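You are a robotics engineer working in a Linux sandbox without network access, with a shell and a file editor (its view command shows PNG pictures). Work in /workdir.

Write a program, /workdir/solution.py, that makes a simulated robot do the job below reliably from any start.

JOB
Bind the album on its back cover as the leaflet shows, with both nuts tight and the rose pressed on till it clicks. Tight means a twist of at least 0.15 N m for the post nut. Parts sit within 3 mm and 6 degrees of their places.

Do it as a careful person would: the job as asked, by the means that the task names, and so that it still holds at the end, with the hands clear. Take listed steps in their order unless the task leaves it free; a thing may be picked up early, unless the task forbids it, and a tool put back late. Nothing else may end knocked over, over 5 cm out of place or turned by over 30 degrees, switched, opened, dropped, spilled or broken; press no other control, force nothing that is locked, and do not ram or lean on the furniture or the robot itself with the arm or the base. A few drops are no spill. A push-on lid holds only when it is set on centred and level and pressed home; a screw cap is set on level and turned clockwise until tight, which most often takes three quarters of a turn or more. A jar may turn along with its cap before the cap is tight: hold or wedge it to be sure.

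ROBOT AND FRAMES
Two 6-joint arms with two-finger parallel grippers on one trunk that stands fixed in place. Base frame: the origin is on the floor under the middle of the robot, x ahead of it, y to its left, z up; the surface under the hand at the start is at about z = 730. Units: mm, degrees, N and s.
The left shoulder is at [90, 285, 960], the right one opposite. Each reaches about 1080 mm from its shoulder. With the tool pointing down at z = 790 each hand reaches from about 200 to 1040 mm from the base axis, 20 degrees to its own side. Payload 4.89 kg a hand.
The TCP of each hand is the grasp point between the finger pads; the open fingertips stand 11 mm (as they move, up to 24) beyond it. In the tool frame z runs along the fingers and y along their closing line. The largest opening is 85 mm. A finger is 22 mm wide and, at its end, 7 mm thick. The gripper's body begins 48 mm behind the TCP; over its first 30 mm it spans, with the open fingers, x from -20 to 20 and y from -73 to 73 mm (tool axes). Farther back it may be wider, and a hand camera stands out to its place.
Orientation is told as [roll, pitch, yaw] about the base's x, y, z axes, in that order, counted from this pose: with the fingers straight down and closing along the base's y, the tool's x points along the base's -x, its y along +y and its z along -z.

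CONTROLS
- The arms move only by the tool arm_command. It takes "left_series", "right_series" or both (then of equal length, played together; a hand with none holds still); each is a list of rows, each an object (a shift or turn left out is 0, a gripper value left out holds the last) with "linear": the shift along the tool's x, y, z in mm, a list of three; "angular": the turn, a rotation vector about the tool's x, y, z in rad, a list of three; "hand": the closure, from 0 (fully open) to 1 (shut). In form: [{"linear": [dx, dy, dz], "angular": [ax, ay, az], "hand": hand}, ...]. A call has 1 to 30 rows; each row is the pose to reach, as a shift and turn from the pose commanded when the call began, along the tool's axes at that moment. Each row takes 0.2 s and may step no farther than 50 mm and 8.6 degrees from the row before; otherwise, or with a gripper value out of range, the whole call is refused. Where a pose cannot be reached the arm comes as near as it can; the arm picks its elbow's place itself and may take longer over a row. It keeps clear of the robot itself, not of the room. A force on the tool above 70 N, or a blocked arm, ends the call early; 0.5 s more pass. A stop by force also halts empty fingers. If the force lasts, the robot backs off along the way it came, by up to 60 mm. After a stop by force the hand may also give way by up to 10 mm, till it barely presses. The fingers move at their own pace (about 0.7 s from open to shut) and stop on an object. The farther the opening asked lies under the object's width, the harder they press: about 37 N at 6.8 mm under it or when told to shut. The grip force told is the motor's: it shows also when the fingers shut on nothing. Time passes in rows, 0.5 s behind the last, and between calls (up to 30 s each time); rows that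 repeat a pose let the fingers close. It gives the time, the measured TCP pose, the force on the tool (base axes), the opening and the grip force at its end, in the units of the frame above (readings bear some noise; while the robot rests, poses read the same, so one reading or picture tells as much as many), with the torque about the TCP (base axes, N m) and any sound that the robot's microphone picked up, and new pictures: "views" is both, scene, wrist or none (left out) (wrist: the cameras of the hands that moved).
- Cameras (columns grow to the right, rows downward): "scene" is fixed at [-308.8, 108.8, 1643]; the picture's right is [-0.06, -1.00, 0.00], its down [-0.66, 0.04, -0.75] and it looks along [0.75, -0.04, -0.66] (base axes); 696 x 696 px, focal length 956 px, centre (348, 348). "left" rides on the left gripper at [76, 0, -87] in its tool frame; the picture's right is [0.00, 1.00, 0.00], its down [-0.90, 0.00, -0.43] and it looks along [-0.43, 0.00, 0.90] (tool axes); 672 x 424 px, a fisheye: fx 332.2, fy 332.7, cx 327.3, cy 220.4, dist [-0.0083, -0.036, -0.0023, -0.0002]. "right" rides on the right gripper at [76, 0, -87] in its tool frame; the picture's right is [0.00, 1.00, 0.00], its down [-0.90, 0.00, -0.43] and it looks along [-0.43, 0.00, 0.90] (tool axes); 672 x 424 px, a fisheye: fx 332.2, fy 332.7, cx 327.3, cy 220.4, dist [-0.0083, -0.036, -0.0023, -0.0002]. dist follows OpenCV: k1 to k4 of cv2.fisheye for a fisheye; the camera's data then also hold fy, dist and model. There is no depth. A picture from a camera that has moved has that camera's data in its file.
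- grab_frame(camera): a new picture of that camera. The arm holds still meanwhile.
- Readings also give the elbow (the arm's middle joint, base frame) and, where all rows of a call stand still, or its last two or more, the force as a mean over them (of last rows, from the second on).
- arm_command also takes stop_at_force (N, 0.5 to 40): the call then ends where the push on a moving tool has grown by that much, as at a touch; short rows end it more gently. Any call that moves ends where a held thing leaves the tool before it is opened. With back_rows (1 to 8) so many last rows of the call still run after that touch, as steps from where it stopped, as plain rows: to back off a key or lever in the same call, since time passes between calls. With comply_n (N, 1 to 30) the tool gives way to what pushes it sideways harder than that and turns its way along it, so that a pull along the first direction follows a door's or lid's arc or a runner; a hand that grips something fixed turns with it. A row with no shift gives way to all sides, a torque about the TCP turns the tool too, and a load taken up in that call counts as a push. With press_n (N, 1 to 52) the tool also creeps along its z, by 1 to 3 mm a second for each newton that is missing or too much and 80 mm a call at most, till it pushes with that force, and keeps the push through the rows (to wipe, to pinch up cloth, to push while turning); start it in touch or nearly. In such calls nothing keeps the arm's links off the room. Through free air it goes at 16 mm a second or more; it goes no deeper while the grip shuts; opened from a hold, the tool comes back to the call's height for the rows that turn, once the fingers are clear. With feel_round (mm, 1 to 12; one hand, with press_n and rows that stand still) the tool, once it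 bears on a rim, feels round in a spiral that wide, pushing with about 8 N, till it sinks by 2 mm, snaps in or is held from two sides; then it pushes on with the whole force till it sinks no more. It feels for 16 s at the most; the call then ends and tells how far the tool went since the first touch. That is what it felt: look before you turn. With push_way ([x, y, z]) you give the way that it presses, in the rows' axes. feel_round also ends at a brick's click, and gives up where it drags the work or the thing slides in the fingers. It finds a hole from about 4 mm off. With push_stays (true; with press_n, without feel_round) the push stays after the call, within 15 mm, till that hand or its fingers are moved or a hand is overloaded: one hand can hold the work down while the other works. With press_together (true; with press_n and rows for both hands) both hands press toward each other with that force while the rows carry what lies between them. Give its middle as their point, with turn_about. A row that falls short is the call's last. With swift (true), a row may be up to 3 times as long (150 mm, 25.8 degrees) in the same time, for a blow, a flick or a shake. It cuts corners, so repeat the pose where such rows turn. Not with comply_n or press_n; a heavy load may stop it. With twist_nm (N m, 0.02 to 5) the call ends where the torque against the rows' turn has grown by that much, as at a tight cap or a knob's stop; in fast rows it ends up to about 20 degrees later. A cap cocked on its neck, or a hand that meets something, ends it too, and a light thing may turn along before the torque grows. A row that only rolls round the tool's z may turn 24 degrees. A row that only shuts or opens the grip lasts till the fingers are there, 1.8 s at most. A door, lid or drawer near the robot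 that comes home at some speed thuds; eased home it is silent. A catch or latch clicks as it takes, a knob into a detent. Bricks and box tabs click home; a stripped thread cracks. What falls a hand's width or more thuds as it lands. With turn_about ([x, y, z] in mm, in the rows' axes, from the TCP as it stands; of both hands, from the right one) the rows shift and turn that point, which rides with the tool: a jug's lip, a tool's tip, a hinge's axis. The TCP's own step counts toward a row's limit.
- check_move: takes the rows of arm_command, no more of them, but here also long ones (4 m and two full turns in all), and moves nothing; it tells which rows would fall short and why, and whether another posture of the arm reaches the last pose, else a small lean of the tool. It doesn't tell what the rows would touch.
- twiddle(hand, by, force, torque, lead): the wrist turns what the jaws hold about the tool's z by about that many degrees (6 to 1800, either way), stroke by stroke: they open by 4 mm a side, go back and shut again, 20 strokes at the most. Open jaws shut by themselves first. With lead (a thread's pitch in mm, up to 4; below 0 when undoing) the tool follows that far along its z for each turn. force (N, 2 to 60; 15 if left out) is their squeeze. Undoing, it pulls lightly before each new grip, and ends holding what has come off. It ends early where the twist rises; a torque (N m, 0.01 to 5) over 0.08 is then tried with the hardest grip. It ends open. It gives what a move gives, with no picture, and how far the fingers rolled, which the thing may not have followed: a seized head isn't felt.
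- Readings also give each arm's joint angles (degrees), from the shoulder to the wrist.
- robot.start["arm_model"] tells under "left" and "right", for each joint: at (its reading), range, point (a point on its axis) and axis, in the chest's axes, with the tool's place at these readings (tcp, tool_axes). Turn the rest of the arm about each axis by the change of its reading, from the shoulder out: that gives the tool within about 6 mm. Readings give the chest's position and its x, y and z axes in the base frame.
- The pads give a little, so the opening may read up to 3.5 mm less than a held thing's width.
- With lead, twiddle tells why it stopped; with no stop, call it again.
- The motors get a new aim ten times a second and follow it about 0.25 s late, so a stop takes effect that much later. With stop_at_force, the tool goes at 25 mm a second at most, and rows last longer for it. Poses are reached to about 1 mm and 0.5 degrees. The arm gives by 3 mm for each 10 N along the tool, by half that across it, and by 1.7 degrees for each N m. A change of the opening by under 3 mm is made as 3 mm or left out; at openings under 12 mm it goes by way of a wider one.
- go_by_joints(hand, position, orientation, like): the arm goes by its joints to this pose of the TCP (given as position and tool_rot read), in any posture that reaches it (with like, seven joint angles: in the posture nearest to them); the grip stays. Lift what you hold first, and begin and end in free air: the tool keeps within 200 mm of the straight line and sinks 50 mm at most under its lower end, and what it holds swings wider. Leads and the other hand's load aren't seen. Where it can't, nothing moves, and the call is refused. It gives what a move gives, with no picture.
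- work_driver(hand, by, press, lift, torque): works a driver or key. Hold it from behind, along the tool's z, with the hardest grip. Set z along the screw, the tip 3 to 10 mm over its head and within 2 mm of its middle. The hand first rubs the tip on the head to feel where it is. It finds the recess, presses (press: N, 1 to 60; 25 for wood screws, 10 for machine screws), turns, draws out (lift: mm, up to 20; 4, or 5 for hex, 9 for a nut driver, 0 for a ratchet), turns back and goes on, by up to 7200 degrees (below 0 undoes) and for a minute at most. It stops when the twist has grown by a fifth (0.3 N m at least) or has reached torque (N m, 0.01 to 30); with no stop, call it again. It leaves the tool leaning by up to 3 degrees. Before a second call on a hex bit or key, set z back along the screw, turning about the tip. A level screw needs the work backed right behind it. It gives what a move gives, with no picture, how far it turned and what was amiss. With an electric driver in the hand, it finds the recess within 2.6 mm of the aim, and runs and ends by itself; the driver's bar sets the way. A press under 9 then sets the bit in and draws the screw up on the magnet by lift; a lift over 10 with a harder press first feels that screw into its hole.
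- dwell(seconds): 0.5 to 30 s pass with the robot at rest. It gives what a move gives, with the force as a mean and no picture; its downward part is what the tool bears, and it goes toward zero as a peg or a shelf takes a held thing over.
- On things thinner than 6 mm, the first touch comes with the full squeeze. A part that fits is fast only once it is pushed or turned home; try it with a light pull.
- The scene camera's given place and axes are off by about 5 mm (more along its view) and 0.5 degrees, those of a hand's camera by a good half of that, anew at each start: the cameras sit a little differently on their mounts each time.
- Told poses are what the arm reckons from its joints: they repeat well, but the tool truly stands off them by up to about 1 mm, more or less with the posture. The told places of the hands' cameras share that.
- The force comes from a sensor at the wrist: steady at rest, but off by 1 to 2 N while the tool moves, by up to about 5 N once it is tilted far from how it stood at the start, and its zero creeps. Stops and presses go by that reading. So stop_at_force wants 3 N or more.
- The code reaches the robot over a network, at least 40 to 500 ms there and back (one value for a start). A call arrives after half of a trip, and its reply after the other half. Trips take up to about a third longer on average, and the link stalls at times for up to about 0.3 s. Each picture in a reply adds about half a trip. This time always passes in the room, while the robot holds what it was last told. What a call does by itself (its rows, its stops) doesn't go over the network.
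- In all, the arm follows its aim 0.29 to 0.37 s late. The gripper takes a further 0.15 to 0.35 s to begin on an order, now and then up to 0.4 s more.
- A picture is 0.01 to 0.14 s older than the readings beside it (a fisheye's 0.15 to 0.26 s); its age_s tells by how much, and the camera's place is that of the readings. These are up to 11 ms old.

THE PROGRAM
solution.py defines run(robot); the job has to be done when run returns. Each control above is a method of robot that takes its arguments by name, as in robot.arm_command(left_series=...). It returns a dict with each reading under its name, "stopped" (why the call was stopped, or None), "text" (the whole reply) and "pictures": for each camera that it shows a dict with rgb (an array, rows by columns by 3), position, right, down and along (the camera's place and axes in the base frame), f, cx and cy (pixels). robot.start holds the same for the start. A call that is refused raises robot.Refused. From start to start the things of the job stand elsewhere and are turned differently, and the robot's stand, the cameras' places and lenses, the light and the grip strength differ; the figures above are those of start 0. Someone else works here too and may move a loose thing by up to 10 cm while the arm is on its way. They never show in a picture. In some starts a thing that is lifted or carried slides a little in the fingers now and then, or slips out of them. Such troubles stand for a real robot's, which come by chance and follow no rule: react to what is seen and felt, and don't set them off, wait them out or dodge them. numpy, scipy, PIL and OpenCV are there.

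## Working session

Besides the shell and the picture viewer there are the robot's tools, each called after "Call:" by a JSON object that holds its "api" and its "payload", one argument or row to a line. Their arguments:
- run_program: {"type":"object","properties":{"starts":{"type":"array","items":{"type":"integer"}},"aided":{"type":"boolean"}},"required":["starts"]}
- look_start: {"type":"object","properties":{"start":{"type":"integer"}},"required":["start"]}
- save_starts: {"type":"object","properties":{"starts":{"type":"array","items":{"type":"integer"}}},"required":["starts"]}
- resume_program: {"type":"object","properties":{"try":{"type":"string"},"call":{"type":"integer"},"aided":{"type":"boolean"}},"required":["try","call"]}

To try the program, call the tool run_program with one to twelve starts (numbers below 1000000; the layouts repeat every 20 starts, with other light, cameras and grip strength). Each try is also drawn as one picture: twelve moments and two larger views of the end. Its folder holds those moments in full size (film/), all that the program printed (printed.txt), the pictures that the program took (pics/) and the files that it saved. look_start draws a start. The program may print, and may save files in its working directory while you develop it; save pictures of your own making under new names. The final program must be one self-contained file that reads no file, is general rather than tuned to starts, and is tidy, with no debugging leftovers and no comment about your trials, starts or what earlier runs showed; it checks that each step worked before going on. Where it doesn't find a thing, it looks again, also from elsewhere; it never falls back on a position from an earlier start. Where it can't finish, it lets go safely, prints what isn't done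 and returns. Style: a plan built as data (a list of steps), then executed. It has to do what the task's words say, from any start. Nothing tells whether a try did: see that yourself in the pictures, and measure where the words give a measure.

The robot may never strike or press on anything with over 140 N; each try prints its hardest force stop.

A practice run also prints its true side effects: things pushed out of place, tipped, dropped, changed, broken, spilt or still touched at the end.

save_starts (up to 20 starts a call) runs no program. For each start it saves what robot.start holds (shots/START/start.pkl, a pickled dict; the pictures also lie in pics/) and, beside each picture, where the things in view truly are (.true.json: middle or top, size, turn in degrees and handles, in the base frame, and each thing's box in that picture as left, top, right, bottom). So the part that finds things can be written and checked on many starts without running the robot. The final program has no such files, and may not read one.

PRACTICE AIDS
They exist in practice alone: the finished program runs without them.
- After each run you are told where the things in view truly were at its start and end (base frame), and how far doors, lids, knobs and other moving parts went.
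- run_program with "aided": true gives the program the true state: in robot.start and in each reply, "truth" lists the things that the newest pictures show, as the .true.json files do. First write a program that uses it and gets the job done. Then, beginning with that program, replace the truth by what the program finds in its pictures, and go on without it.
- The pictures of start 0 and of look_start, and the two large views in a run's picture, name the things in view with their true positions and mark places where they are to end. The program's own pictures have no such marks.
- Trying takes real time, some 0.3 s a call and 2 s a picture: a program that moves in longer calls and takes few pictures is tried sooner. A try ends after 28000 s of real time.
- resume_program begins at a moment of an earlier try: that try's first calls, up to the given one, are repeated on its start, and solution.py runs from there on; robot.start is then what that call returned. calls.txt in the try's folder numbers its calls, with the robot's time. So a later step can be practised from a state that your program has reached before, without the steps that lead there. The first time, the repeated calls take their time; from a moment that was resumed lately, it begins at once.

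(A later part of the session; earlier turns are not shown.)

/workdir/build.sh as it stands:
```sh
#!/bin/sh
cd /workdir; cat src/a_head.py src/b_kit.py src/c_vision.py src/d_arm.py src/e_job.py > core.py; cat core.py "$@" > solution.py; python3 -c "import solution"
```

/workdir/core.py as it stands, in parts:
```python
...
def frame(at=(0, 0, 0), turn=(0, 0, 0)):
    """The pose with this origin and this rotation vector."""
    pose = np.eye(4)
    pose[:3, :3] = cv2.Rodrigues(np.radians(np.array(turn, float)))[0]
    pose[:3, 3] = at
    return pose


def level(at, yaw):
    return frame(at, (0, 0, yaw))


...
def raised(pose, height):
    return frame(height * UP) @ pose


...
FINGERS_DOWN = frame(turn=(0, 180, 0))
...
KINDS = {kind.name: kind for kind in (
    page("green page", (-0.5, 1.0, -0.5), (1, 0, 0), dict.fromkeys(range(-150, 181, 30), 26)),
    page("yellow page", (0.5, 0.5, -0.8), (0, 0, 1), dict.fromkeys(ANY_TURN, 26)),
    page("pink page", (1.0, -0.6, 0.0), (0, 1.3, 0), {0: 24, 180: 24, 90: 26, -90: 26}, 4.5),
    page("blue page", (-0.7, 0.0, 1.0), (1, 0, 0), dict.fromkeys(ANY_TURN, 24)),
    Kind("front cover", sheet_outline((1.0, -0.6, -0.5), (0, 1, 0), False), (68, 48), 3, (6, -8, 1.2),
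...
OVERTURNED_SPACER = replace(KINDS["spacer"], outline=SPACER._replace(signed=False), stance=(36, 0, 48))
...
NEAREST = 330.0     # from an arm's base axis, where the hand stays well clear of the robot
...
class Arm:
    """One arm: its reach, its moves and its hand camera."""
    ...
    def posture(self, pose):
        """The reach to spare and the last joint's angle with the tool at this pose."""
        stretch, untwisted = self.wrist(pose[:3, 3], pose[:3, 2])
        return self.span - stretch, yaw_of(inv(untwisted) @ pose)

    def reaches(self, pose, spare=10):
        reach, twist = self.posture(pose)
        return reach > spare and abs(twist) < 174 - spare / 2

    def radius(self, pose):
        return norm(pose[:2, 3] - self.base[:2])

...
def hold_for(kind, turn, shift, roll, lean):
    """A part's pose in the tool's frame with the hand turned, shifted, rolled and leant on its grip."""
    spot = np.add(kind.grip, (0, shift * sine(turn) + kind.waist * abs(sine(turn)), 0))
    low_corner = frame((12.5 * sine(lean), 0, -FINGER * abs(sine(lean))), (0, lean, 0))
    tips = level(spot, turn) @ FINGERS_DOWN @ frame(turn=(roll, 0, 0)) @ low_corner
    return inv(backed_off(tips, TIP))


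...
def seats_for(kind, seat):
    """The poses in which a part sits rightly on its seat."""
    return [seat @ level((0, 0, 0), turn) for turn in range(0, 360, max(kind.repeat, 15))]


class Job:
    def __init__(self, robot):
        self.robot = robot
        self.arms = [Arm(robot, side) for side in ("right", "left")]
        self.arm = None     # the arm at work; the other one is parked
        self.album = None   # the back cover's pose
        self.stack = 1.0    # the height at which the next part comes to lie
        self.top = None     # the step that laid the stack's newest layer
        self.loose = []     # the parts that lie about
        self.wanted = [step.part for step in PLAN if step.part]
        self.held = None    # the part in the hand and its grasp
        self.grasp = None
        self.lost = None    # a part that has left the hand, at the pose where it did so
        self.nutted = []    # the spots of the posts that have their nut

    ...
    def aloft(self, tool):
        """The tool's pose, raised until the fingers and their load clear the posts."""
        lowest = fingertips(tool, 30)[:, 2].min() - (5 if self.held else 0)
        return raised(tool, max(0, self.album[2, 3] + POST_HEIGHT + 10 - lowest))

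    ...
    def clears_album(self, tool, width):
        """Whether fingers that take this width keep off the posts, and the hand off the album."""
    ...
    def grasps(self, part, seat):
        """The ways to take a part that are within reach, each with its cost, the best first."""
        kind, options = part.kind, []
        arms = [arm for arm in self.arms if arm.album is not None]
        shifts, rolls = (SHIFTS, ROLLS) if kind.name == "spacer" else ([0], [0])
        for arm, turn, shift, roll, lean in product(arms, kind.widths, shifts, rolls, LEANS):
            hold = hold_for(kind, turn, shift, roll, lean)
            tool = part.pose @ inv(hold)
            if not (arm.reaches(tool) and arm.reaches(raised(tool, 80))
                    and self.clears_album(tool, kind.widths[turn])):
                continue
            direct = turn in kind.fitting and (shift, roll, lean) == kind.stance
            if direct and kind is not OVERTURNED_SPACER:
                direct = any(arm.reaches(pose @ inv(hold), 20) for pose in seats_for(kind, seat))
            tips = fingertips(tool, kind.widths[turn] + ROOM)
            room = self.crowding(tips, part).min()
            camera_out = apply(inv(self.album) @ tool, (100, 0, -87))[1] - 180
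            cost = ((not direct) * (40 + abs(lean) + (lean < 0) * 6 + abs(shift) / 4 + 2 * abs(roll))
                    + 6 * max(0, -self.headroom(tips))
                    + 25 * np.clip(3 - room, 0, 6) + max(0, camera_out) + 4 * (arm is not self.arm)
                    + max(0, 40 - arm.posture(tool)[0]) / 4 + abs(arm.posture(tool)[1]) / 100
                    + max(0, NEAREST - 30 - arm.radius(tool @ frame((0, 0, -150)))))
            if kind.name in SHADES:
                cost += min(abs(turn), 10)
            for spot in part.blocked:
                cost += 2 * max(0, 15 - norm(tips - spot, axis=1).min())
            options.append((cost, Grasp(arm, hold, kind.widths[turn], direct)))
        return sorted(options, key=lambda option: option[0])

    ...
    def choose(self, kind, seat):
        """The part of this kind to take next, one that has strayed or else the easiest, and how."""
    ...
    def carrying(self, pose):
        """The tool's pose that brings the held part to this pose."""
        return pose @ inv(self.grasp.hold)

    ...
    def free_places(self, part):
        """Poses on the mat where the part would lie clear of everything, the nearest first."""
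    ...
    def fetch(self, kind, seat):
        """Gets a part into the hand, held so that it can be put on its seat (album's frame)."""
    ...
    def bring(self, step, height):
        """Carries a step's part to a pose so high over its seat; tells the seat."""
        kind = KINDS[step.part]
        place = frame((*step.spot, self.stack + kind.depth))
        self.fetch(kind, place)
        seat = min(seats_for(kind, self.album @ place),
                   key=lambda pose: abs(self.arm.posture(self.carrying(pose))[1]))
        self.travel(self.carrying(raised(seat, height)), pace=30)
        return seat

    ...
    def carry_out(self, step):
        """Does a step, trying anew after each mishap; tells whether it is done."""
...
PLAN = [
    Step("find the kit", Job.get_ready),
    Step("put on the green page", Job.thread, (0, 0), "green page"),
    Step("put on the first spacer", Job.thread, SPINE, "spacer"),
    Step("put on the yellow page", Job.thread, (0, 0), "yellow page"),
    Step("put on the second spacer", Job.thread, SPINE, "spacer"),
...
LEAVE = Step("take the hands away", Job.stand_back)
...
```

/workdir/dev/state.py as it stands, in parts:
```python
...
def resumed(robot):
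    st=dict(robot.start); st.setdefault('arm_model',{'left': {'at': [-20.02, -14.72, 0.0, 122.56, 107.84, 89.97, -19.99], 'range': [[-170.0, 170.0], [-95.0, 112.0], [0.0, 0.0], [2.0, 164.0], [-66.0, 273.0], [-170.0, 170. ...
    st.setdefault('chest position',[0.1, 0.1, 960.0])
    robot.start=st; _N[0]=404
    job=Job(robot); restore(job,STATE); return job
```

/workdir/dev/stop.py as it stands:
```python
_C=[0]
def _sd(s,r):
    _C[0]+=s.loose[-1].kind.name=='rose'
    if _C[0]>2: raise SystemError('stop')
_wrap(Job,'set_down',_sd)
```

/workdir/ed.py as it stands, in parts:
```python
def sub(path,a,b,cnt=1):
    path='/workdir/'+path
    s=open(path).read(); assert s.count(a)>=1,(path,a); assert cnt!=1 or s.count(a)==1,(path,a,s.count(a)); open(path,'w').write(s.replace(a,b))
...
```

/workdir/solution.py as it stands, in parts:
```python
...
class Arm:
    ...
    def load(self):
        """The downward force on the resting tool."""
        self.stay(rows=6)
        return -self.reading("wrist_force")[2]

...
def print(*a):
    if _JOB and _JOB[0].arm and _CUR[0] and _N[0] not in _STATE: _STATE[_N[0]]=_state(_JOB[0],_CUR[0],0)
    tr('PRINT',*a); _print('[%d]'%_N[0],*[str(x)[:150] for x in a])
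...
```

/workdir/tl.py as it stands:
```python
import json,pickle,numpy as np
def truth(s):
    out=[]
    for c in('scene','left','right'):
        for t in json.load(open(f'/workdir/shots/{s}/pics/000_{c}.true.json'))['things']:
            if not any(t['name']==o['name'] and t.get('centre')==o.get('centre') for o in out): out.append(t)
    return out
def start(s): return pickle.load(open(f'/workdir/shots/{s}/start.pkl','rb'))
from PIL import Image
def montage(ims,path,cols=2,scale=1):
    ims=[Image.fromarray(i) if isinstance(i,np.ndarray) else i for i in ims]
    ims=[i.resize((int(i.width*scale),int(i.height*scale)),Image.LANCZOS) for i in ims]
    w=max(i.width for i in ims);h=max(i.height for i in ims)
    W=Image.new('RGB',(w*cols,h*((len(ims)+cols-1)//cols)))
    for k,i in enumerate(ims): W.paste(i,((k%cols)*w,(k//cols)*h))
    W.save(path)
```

```bash
cd /workdir && cat src/a_head.py; ./build.sh; diff solution.py runs/044_start132/solution.py; tail -31 runs/046_start132/calls.txt | tr '\n' ';'; cat > /tmp/a.py <<'E'
import json,glob,numpy as np,sys
for run,lo,hi in (('046_start132',0,9999),('044_start132',436,505),('045_start132',404,445)):
  print(run)
  fs=sorted(glob.glob(f'runs/{run}/pics/*.json'),key=lambda f:int(f.split('/')[-1].split('_')[0]))
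  for f in fs:
    n=int(f.split('/')[-1].split('_')[0])
    if 'true' in f or not lo<=n<=hi+45: continue
    d=json.load(open(f))
    print(n,f.split('/')[-1],np.round(d['position'],1),round(float(np.degrees(np.arctan2(d['right'][1],d['right'][0])))-90,1),np.round(d['along'],3))
E
./py /tmp/a.py
```

```text
"""Binds the post-bound album: stacks the sheets and spacers on the back cover's
posts, screws both nuts tight and presses the rose onto the front cover.

Units are mm, degrees and N. A pose is a 4 x 4 matrix in the base frame. A part's
own frame lies in the middle of its top face, with x away from the album's spine.
"""
from collections import namedtuple
from dataclasses import dataclass, replace
from itertools import product

import cv2
import numpy as np
from numpy.linalg import inv, norm
from scipy import fft, ndimage
from scipy.spatial.transform import Rotation


class Trouble(Exception):
    """A step did not go as it should."""


# ---------------------------------------------------------------- geometry

UP = np.array([0.0, 0.0, 1.0])


def frame(at=(0, 0, 0), turn=(0, 0, 0)):
    """The pose with this origin and this rotation vector."""
    pose = np.eye(4)
    pose[:3, :3] = cv2.Rodrigues(np.radians(np.array(turn, float)))[0]
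    pose[:3, 3] = at
    return pose


def level(at, yaw):
    return frame(at, (0, 0, yaw))


def apply(pose, points):
    return np.asarray(points, float) @ pose[:3, :3].T + pose[:3, 3]


def raised(pose, height):
    return frame(height * UP) @ pose


def unit(vectors):
    return vectors / norm(vectors, axis=-1, keepdims=True)


def sine(angle):
    return np.sin(np.radians(angle))


def yaw_of(pose):
    return np.degrees(np.arctan2(pose[1, 0] - pose[0, 1], pose[0, 0] + pose[1, 1]))


def tilt_of(pose):
    return np.degrees(np.arccos(np.clip(pose[2, 2], -1, 1)))


def turn_of(pose):
    return Rotation.from_matrix(pose[:3, :3]).as_rotvec(degrees=True)


def apart(a, b):
    """Horizontal distance between two poses."""
    return norm(a[:2, 3] - b[:2, 3])


FINGERS_DOWN = frame(turn=(0, 180, 0))

518,520c518,519
<     guesses = [guess for height in (0, 12, -12)
<                for guess in search(BACK_COVER, [view], raised(near, height), (60, 60), (-12, 13), 3)]
<     best = max((fit(BACK_COVER, [view], guess, 6, 1) for guess in guesses),
---
>     guesses = search(BACK_COVER, [view], near, (45, 45), (-12, 13), 3)
>     best = max((fit(BACK_COVER, [view], guess, 3, 1, (4, 3, 2)) for guess in guesses),
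473 1113.0 s arm_command;474 1113.2 s check_move;475 1115.2 s arm_command;476 1116.1 s arm_command;477 1117.7 s arm_command;478 1120.4 s arm_command;479 1121.2 s arm_command;480 1123.4 s arm_command;481 1124.7 s arm_command;482 1126.4 s arm_command;483 1127.2 s arm_command;484 1127.6 s check_move;485 1129.3 s arm_command;486 1130.9 s arm_command;487 1132.2 s arm_command;488 1133.6 s arm_command;489 1133.8 s check_move;490 1135.7 s arm_command;491 1136.6 s arm_command;492 1138.0 s arm_command;493 1140.7 s arm_command;494 1141.6 s arm_command;495 1143.8 s arm_command;496 1145.0 s arm_command;497 1146.7 s arm_command;498 1147.6 s arm_command;499 1148.0 s check_move;500 1149.6 s arm_command;501 1151.3 s arm_command;502 1152.6 s arm_command;503 1154.0 s arm_command;046_start132
531 531_right.json [ 810.1 -134.   921.6] 10.5 [ 0.423  0.074 -0.903]
534 534_right.json [801.  -74.  874.5] 10.5 [ 0.423  0.075 -0.903]
539 539_right.json [800.2 -74.2 925.9] 10.0 [ 0.425  0.082 -0.902]
547 547_right.json [ 810.2 -133.5  921.2] 10.0 [ 0.422  0.071 -0.904]
550 550_right.json [798.7 -75.1 875. ] 9.5 [ 0.428  0.072 -0.901]
554 554_right.json [799.  -74.4 926.2] 10.0 [ 0.423  0.072 -0.903]
044_start132
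436 436_left.json [673.  165.7 909.7] -14.8 [ 0.411 -0.113 -0.904]
439 439_left.json [670.  161.5 926.9] -11.5 [ 0.425 -0.085 -0.901]
444 444_left.json [671.1 160.4 927.4] -10.9 [ 0.426 -0.08  -0.901]
449 449_left.json [670.9 160.8 928.2] -11.1 [ 0.422 -0.084 -0.903]
454 454_left.json [670.5 161.2 927.5] -11.2 [ 0.427 -0.086 -0.9  ]
457 457_left.json [358.8 118.5 921.8] -14.8 [ 0.42  -0.108 -0.901]
460 460_left.json [372.4 171.6 874.9] -10.0 [ 0.426 -0.076 -0.902]
464 464_left.json [371.5 169.2 925.6] -7.7 [ 0.428 -0.058 -0.902]
467 467_left.json [629.2 122.3 921.6] -14.9 [ 0.416 -0.106 -0.903]
472 472_left.json [627.8 117.4 910. ] -11.6 [ 0.416 -0.086 -0.906]
475 475_left.json [627.8 123.  928. ] -15.4 [ 0.421 -0.115 -0.9  ]
480 480_left.json [628.6 123.7 927.8] -15.5 [ 0.414 -0.12  -0.902]
485 485_left.json [627.7 122.9 928.3] -15.5 [ 0.417 -0.117 -0.902]
489 489_left.json [628.6 123.4 928. ] -15.6 [ 0.417 -0.12  -0.901]
491 491_left.json [727.1 119.4 971.2] -45.1 [ 0.305 -0.298 -0.904]
493 493_left.json [766.3  82.1 971.5] -45.0 [ 0.309 -0.305 -0.901]
499 499_right.json [924.2  38.5 933. ] -139.2 [-0.219 -0.183 -0.958]
502 502_right.json [9.700e+02 3.000e-01 8.852e+02] -139.1 [-0.219 -0.202 -0.955]
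506 506_right.json [974.3   2.5 936.9] -139.5 [-0.231 -0.197 -0.953]
515 515_right.json [ 810.3 -132.6  921.2] 10.5 [ 0.432  0.074 -0.899]
518 518_right.json [800.6 -74.7 875. ] 10.5 [ 0.419  0.082 -0.904]
522 522_right.json [800.2 -74.  926.1] 10.5 [ 0.424  0.075 -0.903]
530 530_right.json [ 812.2 -133.9  921.9] 10.5 [ 0.419  0.082 -0.904]
533 533_right.json [799.  -74.9 874.7] 10.5 [ 0.429  0.079 -0.9  ]
538 538_right.json [801.3 -74.5 926.6] 11.0 [ 0.421  0.078 -0.904]
546 546_right.json [ 810.7 -133.3  920.8] 10.5 [ 0.427  0.079 -0.901]
549 549_right.json [799.5 -74.1 874.7] 10.0 [ 0.427  0.074 -0.901]
045_start132
404 404_left.json [671.1 160.9 926.2] -11.4 [ 0.419 -0.084 -0.904]
409 409_left.json [670.4 161.3 927.2] -11.6 [ 0.424 -0.088 -0.902]
414 414_left.json [671. 160. 928.] -11.4 [ 0.423 -0.082 -0.902]
419 419_left.json [670.7 160.7 927.7] -11.5 [ 0.426 -0.082 -0.901]
422 422_left.json [308.1 179.2 922. ] -15.1 [ 0.412 -0.12  -0.903]
425 425_left.json [321.8 230.3 875.1] -11.5 [ 0.424 -0.079 -0.902]
429 429_left.json [320.6 226.6 925.8] -8.3 [ 0.431 -0.063 -0.9  ]
432 432_left.json [628.7 122.7 920. ] -14.8 [ 0.419 -0.114 -0.901]
438 438_left.json [628.  117.9 909. ] -11.2 [ 0.419 -0.088 -0.904]
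441 441_left.json [626.5 122.6 925.8] -15.3 [ 0.419 -0.113 -0.901]
446 446_left.json [628.5 122.5 927.9] -15.5 [ 0.414 -0.121 -0.902]
451 451_left.json [627.1 122.3 927.8] -15.3 [ 0.42  -0.112 -0.901]
455 455_left.json [627.7 122.2 927.7] -15.3 [ 0.418 -0.113 -0.901]
457 457_left.json [727.3 120.7 971.9] -44.9 [ 0.306 -0.302 -0.903]
459 459_left.json [766.3  82.1 970.5] -44.9 [ 0.311 -0.309 -0.899]
465 465_right.json [891.3  14.7 942.8] -124.4 [-0.085 -0.118 -0.989]
468 468_right.json [948.3  -5.7 893.3] -124.4 [-0.094 -0.136 -0.986]
472 472_right.json [952.3   1.1 946.1] -124.9 [-0.091 -0.142 -0.986]
480 480_right.json [ 809.6 -133.5  921.5] 10.6 [ 0.423  0.076 -0.903]
483 483_right.json [799.4 -75.7 874.7] 10.6 [ 0.423  0.077 -0.903]
487 487_right.json [798.4 -75.1 925.8] 10.6 [ 0.429  0.082 -0.9  ]
489 489_right.json [835.4  -3.7 916.8] -256.4 [-0.101  0.418 -0.903]
```

```bash
cd /workdir && cat > /tmp/a.py <<'E'
import pickle,numpy as np,types,json,glob
from lg import *
d=pickle.load(open('runs/045_start132/log.pkl','rb'))['state'][404]
s=pickle.load(open('shots/12/start.pkl','rb'))
r=types.SimpleNamespace(start=s)
a=Arm(r,'right'); al=d['arms']['right'][1]
k=KINDS['rose']
for spot in((45.2,27),(46,26),(47,26)):
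    seat=al@frame((*spot,d['stack']+k.depth))
    t=seat@inv(hold_for(k,-150,0,0,0)); print(spot,a.posture(t),a.posture(raised(t,25)))
print(sorted(glob.glob('shots/*')))
for n in range(20):
    s=pickle.load(open(f'shots/{n}/start.pkl','rb')); r=types.SimpleNamespace(start=s)
    tj=json.load(open(glob.glob(f'shots/{n}/pics/*scene.true.json')[0]))
    tj=tj if isinstance(tj,list) else tj.get('things',tj)
    b=[t for t in tj if t['name']=='back cover'][0]
    if n==0: print(b)
    yaw=b.get('turn',b.get('yaw'))
    al=level((*b['centre'][:2],739.5),yaw)
    out=[]
    for side in('right','left'):
        a=Arm(r,side)
        out.append([round(a.posture(al@frame((x,y,z))@FINGERS_DOWN)[0]) for x,y,z in((0,0,24),(2,0,75),(-57,0,60),(-57,31,78),(-57,-31,78),(46,26,75))])
    print(n,b['centre'][:2],yaw,out)
E
./py /tmp/a.py
```

```text
(45.2, 27) (np.float64(20.249498236568115), np.float64(-140.17340759286708)) (np.float64(16.82028136239444), np.float64(-140.17340759286708))
(46, 26) (np.float64(21.070425462532512), np.float64(-140.24394711692867)) (np.float64(17.63768679817531), np.float64(-140.24394711692867))
(47, 26) (np.float64(20.866688716905514), np.float64(-140.30433100612098)) (np.float64(17.434824759496905), np.float64(-140.30433100612098))
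['shots/0', 'shots/1', 'shots/10', 'shots/11', 'shots/12', 'shots/13', 'shots/14', 'shots/15', 'shots/16', 'shots/17', 'shots/18', 'shots/19', 'shots/2', 'shots/3', 'shots/4', 'shots/5', 'shots/6', 'shots/7', 'shots/8', 'shots/9']
{'name': 'back cover', 'centre': [764.0, 14.0, 767.0], 'size': [136.0, 96.0, 63.0], 'yaw': -45.0, 'tilt': 0, 'foot_top_z': [736.0, 799.0], 'box': [313, 271, 421, 343]}
0 [764.0, 14.0] -45.0 [[100, 94, 108, 75, 136, 58], [114, 107, 166, 154, 172, 58]]
1 [728.0, 49.0] -45.0 [[110, 105, 115, 82, 144, 71], [163, 156, 215, 202, 221, 106]]
2 [728.0, -92.0] -45.0 [[184, 177, 196, 164, 224, 137], [85, 78, 139, 131, 140, 30]]
3 [764.0, -57.0] -45.0 [[135, 129, 147, 114, 175, 90], [76, 69, 129, 120, 132, 20]]
4 [450.0, -530.0] -90.0 [[531, 518, 535, 498, 560, 479], [-102, -108, -52, -66, -42, -159]]Traceback (most recent call last):
  File "/tmp/a.py", line 16, in <module>
    b=[t for t in tj if t['name']=='back cover'][0]
      ~~~~~~~~~~~~~~~~~~~~~~~~~~~~~~~~~~~~~~~~~~^^^
IndexError: list index out of range
```

```bash
cd /workdir && cat > /tmp/a.py <<'E'
import pickle,numpy as np,types,json,glob
from lg import *
for n in range(20):
    s=pickle.load(open(f'shots/{n}/start.pkl','rb')); r=types.SimpleNamespace(start=s)
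    T=[]
    for f in glob.glob(f'shots/{n}/pics/*.true.json'):
        tj=json.load(open(f)); T+=tj if isinstance(tj,list) else tj.get('things',tj)
    b=[t for t in T if t['name']=='back cover']
    if not b: print(n,'none'); continue
    b=b[0]; yaw=b['yaw']
    al=level((*b['centre'][:2],739.5),yaw)
    ro=[t for t in T if t['name']=='cover rose']
    out=[]
    for side in('right','left'):
        a=Arm(r,side)
        out.append([round(a.posture(al@frame((x,y,z))@FINGERS_DOWN)[0]) for x,y,z in((0,0,24),(2,0,75),(-57,0,60),(-57,31,78),(-57,-31,78),(46,26,75))]+[ro and round(a.posture(frame((*ro[0]['centre'][:2],762))@FINGERS_DOWN)[0])])
    print(n,b['centre'][:2],yaw,out)
E
./py /tmp/a.py; grep -n "set_down\|\.direct\|seat" src/e_job.py | head -80
```

```text
0 [764.0, 14.0] -45.0 [[100, 94, 108, 75, 136, 58, 176], [114, 107, 166, 154, 172, 58, -80]]
1 [728.0, 49.0] -45.0 [[110, 105, 115, 82, 144, 71, 201], [163, 156, 215, 202, 221, 106, -10]]
2 [728.0, -92.0] -45.0 [[184, 177, 196, 164, 224, 137, 215], [85, 78, 139, 131, 140, 30, -131]]
3 [764.0, -57.0] -45.0 [[135, 129, 147, 114, 175, 90, 162], [76, 69, 129, 120, 132, 20, -173]]
4 [450.0, -530.0] -90.0 [[531, 518, 535, 498, 560, 479, 545], [-102, -108, -52, -66, -42, -159, -266]]
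5 none
6 none
7 [500.0, -480.0] -90.0 [[490, 479, 487, 451, 514, 445, 588], [-77, -83, -29, -45, -16, -134, -189]]
8 [728.0, -21.0] -45.0 [[149, 143, 158, 125, 186, 106, 178], [126, 119, 179, 169, 183, 70, -139]]
9 [764.0, 14.0] -45.0 [[99, 94, 108, 75, 136, 57, 202], [114, 107, 166, 154, 172, 57, -33]]
10 [728.0, -92.0] -45.0 [[183, 177, 196, 163, 224, 137, 116], [85, 78, 139, 131, 140, 30, -30]]
11 [500.0, -480.0] -90.0 [[490, 479, 488, 452, 514, 445, 437], [-77, -83, -28, -45, -16, -134, -192]]
12 [764.0, 85.0] -45.0 [[60, 55, 64, 31, 93, 21, -20], [148, 140, 198, 184, 206, 90, -52]]
13 [728.0, 49.0] -45.0 [[111, 105, 115, 82, 144, 71, 155], [163, 156, 215, 202, 221, 106, -118]]
14 none
15 [728.0, -92.0] -45.0 [[183, 177, 196, 164, 224, 137, 214], [85, 78, 139, 131, 140, 30, -134]]
16 [728.0, -21.0] -45.0 [[149, 143, 158, 125, 186, 106, 182], [126, 119, 179, 169, 183, 71, -148]]
17 [764.0, -57.0] -45.0 [[135, 129, 147, 114, 175, 90, 187], [76, 69, 129, 120, 133, 21, -144]]
18 none
19 [764.0, 14.0] -45.0 [[100, 94, 108, 75, 136, 58, -27], [114, 107, 166, 154, 171, 57, -48]]
52:def seats_for(kind, seat):
53:    """The poses in which a part sits rightly on its seat."""
54:    return [seat @ level((0, 0, 0), turn) for turn in range(0, 360, max(kind.repeat, 15))]
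277:    def grasps(self, part, seat):
290:                direct = any(arm.reaches(pose @ inv(hold), 20) for pose in seats_for(kind, seat))
323:    def choose(self, kind, seat):
326:        options = [(cost, part, grasp) for part in parts for cost, grasp in self.grasps(part, seat)]
374:        self.lift(part, grasp.width, grasp.direct and short < 3)
443:    def set_down(self):
580:    def fetch(self, kind, seat):
581:        """Gets a part into the hand, held so that it can be put on its seat (album's frame)."""
584:            part, grasp = self.choose(kind, self.album @ seat)
588:                if self.grasp.direct and part.kind is OVERTURNED_SPACER:
590:                elif self.grasp.direct and tilt_of(FINGERS_DOWN @ self.grasp.hold) < 6:
593:                    self.set_down()
599:        """Carries a step's part to a pose so high over its seat; tells the seat."""
603:        seat = min(seats_for(kind, self.album @ place),
605:        self.travel(self.carrying(raised(seat, height)), pace=30)
606:        return seat
621:        seat = self.album @ frame((x, y, self.stack))
622:        for sighting in recognise(kind, views, seat, (12, 12), 2, (-4, 5), sure=0.42):
628:        self.set_down()
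670:    def slide_down(self, seat):
673:        for aim in self.nudged(seat):
677:            felt = self.held_pose()[2, 3] - seat[2, 3]
679:            left = self.held_pose()[2, 3] - seat[2, 3]
695:        seat = self.album @ frame((*step.spot, self.stack + kind.depth))
699:                self.loose.append(Part(kind, raised(seat, left), strayed=True))
702:        if left < 3 and recognise(kind, [view], seat, (3, 3), 1, kind.turns(3)):
712:            seat = self.bring(step, POST_HEIGHT - self.stack + 7)
713:            self.enter(raised(seat, POST_HEIGHT - self.stack), 8, self.is_threaded)
714:            self.slide_down(seat)
715:            self.lost = Part(kind, seat)
725:        seat = self.bring(step, POST_HEIGHT - self.stack + 7)
726:        arm, entry = self.arm, raised(seat, POST_HEIGHT - self.stack)
743:    def nut_height(self, step, seat):
744:        """How high a nut sits on its post, over its seat: seen if it can be, or else felt."""
746:        best = max((fit(NUT, [view], raised(seat, height), 0.02, 0.02) for height in (0, 3, 6)),
749:        share = (seat[:2, 3] - view.pose[:2, 3]) @ ray[:2] / (ray[:2] @ ray[:2])
751:        if best.support > 0.6 and apart(middle, seat) < 3:
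752:            return middle[2, 3] - seat[2, 3]
756:            self.lost = Part(KINDS["nut"], seat)
766:        seat = self.album @ frame((*step.spot, self.stack + kind.depth))
767:        tool = arm.wrist(apply(seat, np.add(kind.grip, TIP * UP)), -UP)[1]
770:            arm.go(raised(tool, np.clip(self.nut_height(step, seat) - 1, 0, 7)), pace=8)
774:            if stopped and "torque asked" in stopped and self.nut_height(step, seat) < 2.5:
781:        seat = self.bring(step._replace(spot=stud[:2]), STUD_HEIGHT + 9)
788:        self.enter(raised(seat, STUD_HEIGHT), 6,
789:                   lambda: clicked() or norm(self.held_pose()[:3, 3] - seat[:3, 3]) < 3.5)
803:            self.set_down()
```

```bash
cd /workdir && cat ed.py && cat > /tmp/e.py <<'E'
from ed import *
sub(J,'''        self.top = None     # the step that laid the stack's newest layer
''','''        self.top = None     # the step that laid the stack's newest layer
        self.seat = None    # where the next part belongs (album's frame)
''')
sub(J,'''    def grasps(self, part, seat):
        """The ways to take a part that are within reach, each with its cost, the best first."""
''','''    def can_fit(self, arm, kind, hold):
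        """Whether an arm reaches the seat with a part in this hold, unless that is to be turned over."""
        return kind is OVERTURNED_SPACER or any(arm.reaches(pose @ inv(hold), 20)
                                                for pose in seats_for(kind, self.album @ self.seat))

    def grasps(self, part):
        """The ways to take a part that are within reach, each with its cost, the best first."""
''')
sub(J,'''            direct = turn in kind.fitting and (shift, roll, lean) == kind.stance
            if direct and kind is not OVERTURNED_SPACER:
                direct = any(arm.reaches(pose @ inv(hold), 20) for pose in seats_for(kind, seat))
''','''            direct = (turn in kind.fitting and (shift, roll, lean) == kind.stance
                      and self.can_fit(arm, kind, hold))
''')
sub(J,"def choose(self, kind, seat):","def choose(self, kind):")
sub(J,"self.grasps(part, seat)]","self.grasps(part)]")
sub(J,'''    def set_down(self):
        """Lays the held part on a free spot where the arm can take it with the grip that is wanted."""
        arm, kind = self.arm, self.held.kind
        for place in self.free_places(self.held):
            tool = self.carrying(place)
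            again = [place @ inv(hold_for(kind, turn, *kind.stance))
                     for turn in kind.fitting[:2] if turn in kind.widths]
            if (arm.radius(place) > NEAREST and arm.reaches(tool) and arm.reaches(self.aloft(tool))
                    and any(arm.reaches(pose, 35) and self.clears_album(pose, 50) for pose in again)
''','''    def fitter(self, kind):
        """The arm that can fit a part of this kind, at best the one at work, and its holds for that."""
        holds = [hold_for(kind, turn, *kind.stance) for turn in kind.fitting if turn in kind.widths]
        for arm in self.arm, *self.arms:
            fitting = [hold for hold in holds if arm.album is not None and self.can_fit(arm, kind, hold)]
            if fitting:
                return arm, fitting
        return self.arm, holds

    def set_down(self):
        """Lays the held part on a free spot from where it can be taken straight to its seat."""
        arm, kind = self.arm, self.held.kind
        taker, holds = self.fitter(kind)
        for place in self.free_places(self.held):
            tool, again = self.carrying(place), place @ inv(holds)
            if (min(arm.radius(place), taker.radius(place)) > NEAREST
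                    and arm.reaches(tool) and arm.reaches(self.aloft(tool))
                    and any(taker.reaches(pose, 35) and self.clears_album(pose, 50) for pose in again)
''')
sub(J,'''    def fetch(self, kind, seat):
        """Gets a part into the hand, held so that it can be put on its seat (album's frame)."""
''','''    def fetch(self, kind):
        """Gets a part into the hand, held so that it can be put on its seat."""
''')
sub(J,"self.choose(kind, self.album @ seat)","self.choose(kind)")
sub(J,'''        place = frame((*step.spot, self.stack + kind.depth))
        self.fetch(kind, place)
        seat = min(seats_for(kind, self.album @ place),
''','''        self.seat = frame((*step.spot, self.stack + kind.depth))
        self.fetch(kind)
        seat = min(seats_for(kind, self.album @ self.seat),
''')
E
./py /tmp/e.py && grep -n "choose\|grasps(\|fetch" dev/*.py | cut -c1-140
cat > dev/why.py <<'E'
def _cf(self,arm,kind,hold):
    return any(arm.reaches(pose @ inv(hold), 26) for pose in seats_for(kind, self.album @ self.seat))
Job.can_fit=_cf
def experiment(robot):
    job=resumed(robot)
    job.carry_out(PLAN[-1]); job.carry_out(LEAVE)
E
./build.sh dev/trace.py dev/state.py dev/why.py dev/stop.py
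```

```text
def sub(path,a,b,cnt=1):
    path='/workdir/'+path
    s=open(path).read(); assert s.count(a)>=1,(path,a); assert cnt!=1 or s.count(a)==1,(path,a,s.count(a)); open(path,'w').write(s.replace(a,b))
def between(path,a,b,new):
    path='/workdir/'+path
    s=open(path).read(); i=s.index(a); j=s.index(b,i) if b else len(s); open(path,'w').write(s[:i]+new+s[j:])
A,B,C,D,J,T='src/a_head.py','src/b_kit.py','src/c_vision.py','src/d_arm.py','src/e_job.py','dev/trace.py'
dev/e5.py:7:        job.fetch(kind,place)
dev/e6.py:12:    job.fetch(kind,place)
dev/e7.py:15:    part,grasp=job.choose(kind,job.album@frame((46,26,60))); arm=job.arm
dev/trace.py:31:_wrap(Job,'choose',lambda s,r,*a:tr('CHOOSE',r[0].kind.name,r[1].arm.side,'direct' if r[1].direct else 'relay',ps(FINGERS_DO
dev/why.py:13:        part,grasp=job.choose(kind,job.album@seat)
dev/why.py:14:        _print('choose',grasp.direct,ps(FINGERS_DOWN@grasp.hold))
dev/x2.py:14:        try: job.fetch(kind,frame((46,26,60)))
```

Call:
{"api": "resume_program", "payload": {
  "try": "044_start132",
  "call": 436
}}

```text
start 132: the program ran to its end; ended at 1128 s after 43 calls; force stops 0; side effects: none; picture: runs/047_start132/film.png
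truly, at the start (base frame, mm): green album page middle [577.0, 378.0, 742.0], turned 125.0 degrees; spine spacer middle [693.0, 226.0, 740.0], turned -41.0 degrees; yellow album page middle [904.0, -185.0, 742.0], turned 27.0 degrees; spine spacer middle [702.0, 173.0, 740.0], turned -36.0 degrees; pink album page middle [1026.0, -86.0, 742.0], turned -44.0 degrees; spine spacer middle [594.0, 127.0, 740.0], turned -48.0 degrees; blue album page middle [523.0, 233.0, 742.0], turned -48.0 degrees; spine spacer middle [771.0, -122.0, 740.0], turned 140.0 degrees; front cover middle [672.0, -7.0, 742.0], turned -44.0 degrees; post nut middle [396.0, 216.0, 742.0], turned -15.0 degrees; post nut middle [447.0, 160.0, 742.0], turned 21.0 degrees; cover rose middle [924.0, -37.0, 745.0], turned -139.0 degrees; album project board middle [742.0, 64.0, 735.0], turned -45.0 degrees; back cover middle [764.0, 85.0, 767.0], turned -45.0 degrees
truly, at the end (base frame, mm): green album page middle [764.0, 85.0, 746.0], turned -45.0 degrees; spine spacer middle [724.0, 125.0, 770.0], turned -45.0 degrees; yellow album page middle [764.0, 85.0, 757.0], turned -45.0 degrees; spine spacer middle [724.0, 126.0, 781.0], turned -45.0 degrees; pink album page middle [765.0, 85.0, 768.0], turned -45.0 degrees; spine spacer middle [724.0, 125.0, 747.0], turned -45.0 degrees; blue album page middle [765.0, 86.0, 780.0], turned -45.0 degrees; spine spacer middle [724.0, 125.0, 758.0], turned 135.0 degrees; front cover middle [764.0, 86.0, 792.0], turned -45.0 degrees; post nut middle [746.0, 147.0, 795.0], turned -50.0 degrees; post nut middle [702.0, 104.0, 795.0], turned -13.0 degrees; cover rose middle [815.0, 72.0, 798.0], turned -45.0 degrees
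```

```bash
cd /workdir && ./tr $(ls runs | tail -1) 170
```

```text
[408]   cover (-0.51 1.29 49.43|-0.8 0.2 0.0) s0.60 49.349999999999994
[410] CHOOSE rose right relay (1.67 -0.00 -17.31|4.2 -15.4 -15.6)
[412]   follow True (924.58 -37.66 747.10|0.0 0.0 -139.7) s1.00
[415]   follow True (924.97 -38.09 747.10|0.0 0.0 -139.7) s0.99
[418]   lifted (923.20 -40.50 841.80|-179.6 -16.1 55.2) 29.6
[419]   hold (1.50 0.26 -16.96|4.4 -15.4 -15.3) s1.00 w 29.6 F [-1.1  0.1 -1.1] at (200.41 28.41 85.49|-0.1 0.1 -94.2)
[426] CHOOSE rose left direct (0.00 0.00 -15.00|0.0 0.0 -120.0)
[429]   follow True (841.09 -6.83 747.80|0.0 -0.0 -139.6) s1.00
[432]   follow True (841.03 -7.03 747.80|0.0 0.0 -139.7) s0.96
[435]   lifted (840.50 -6.80 839.80|179.8 0.1 160.4) 30.4
[436]   hold (-0.53 0.32 -14.80|-0.1 -0.0 -120.0) s0.90 w 30.4 F [-1.9 -0.5 -0.2] at (118.88 -10.34 84.40|-0.1 0.2 -94.6)
[438]   hold (-0.61 0.32 -14.80|0.1 0.0 -119.8) s0.90 w 30.4 F [-1.4 -0.3  0. ] at (45.34 27.47 74.50|0.3 -0.2 -0.0)
[439]   lined (-0.11 -0.04 -0.85|-0.2 -0.0 -0.0)
[441]   >  {'press_n': 8, 'comply_n': 2} [815.2, 72.2, 815.6] [-2.5, -2.3, 7.4] [0.16, -0.11, -0.02] 30.4 ['heard: snap']
[443]   hold (-0.62 0.33 -14.80|0.1 0.2 -119.8) s0.90 w 30.4 F [-1.6 -3.   3.7] at (45.52 26.81 60.60|0.2 0.0 -0.1)
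[444] DONE press on the rose t 1122.8
[447] DONE take the hands away t 1128.4
[447] cpu 2.613258867
```

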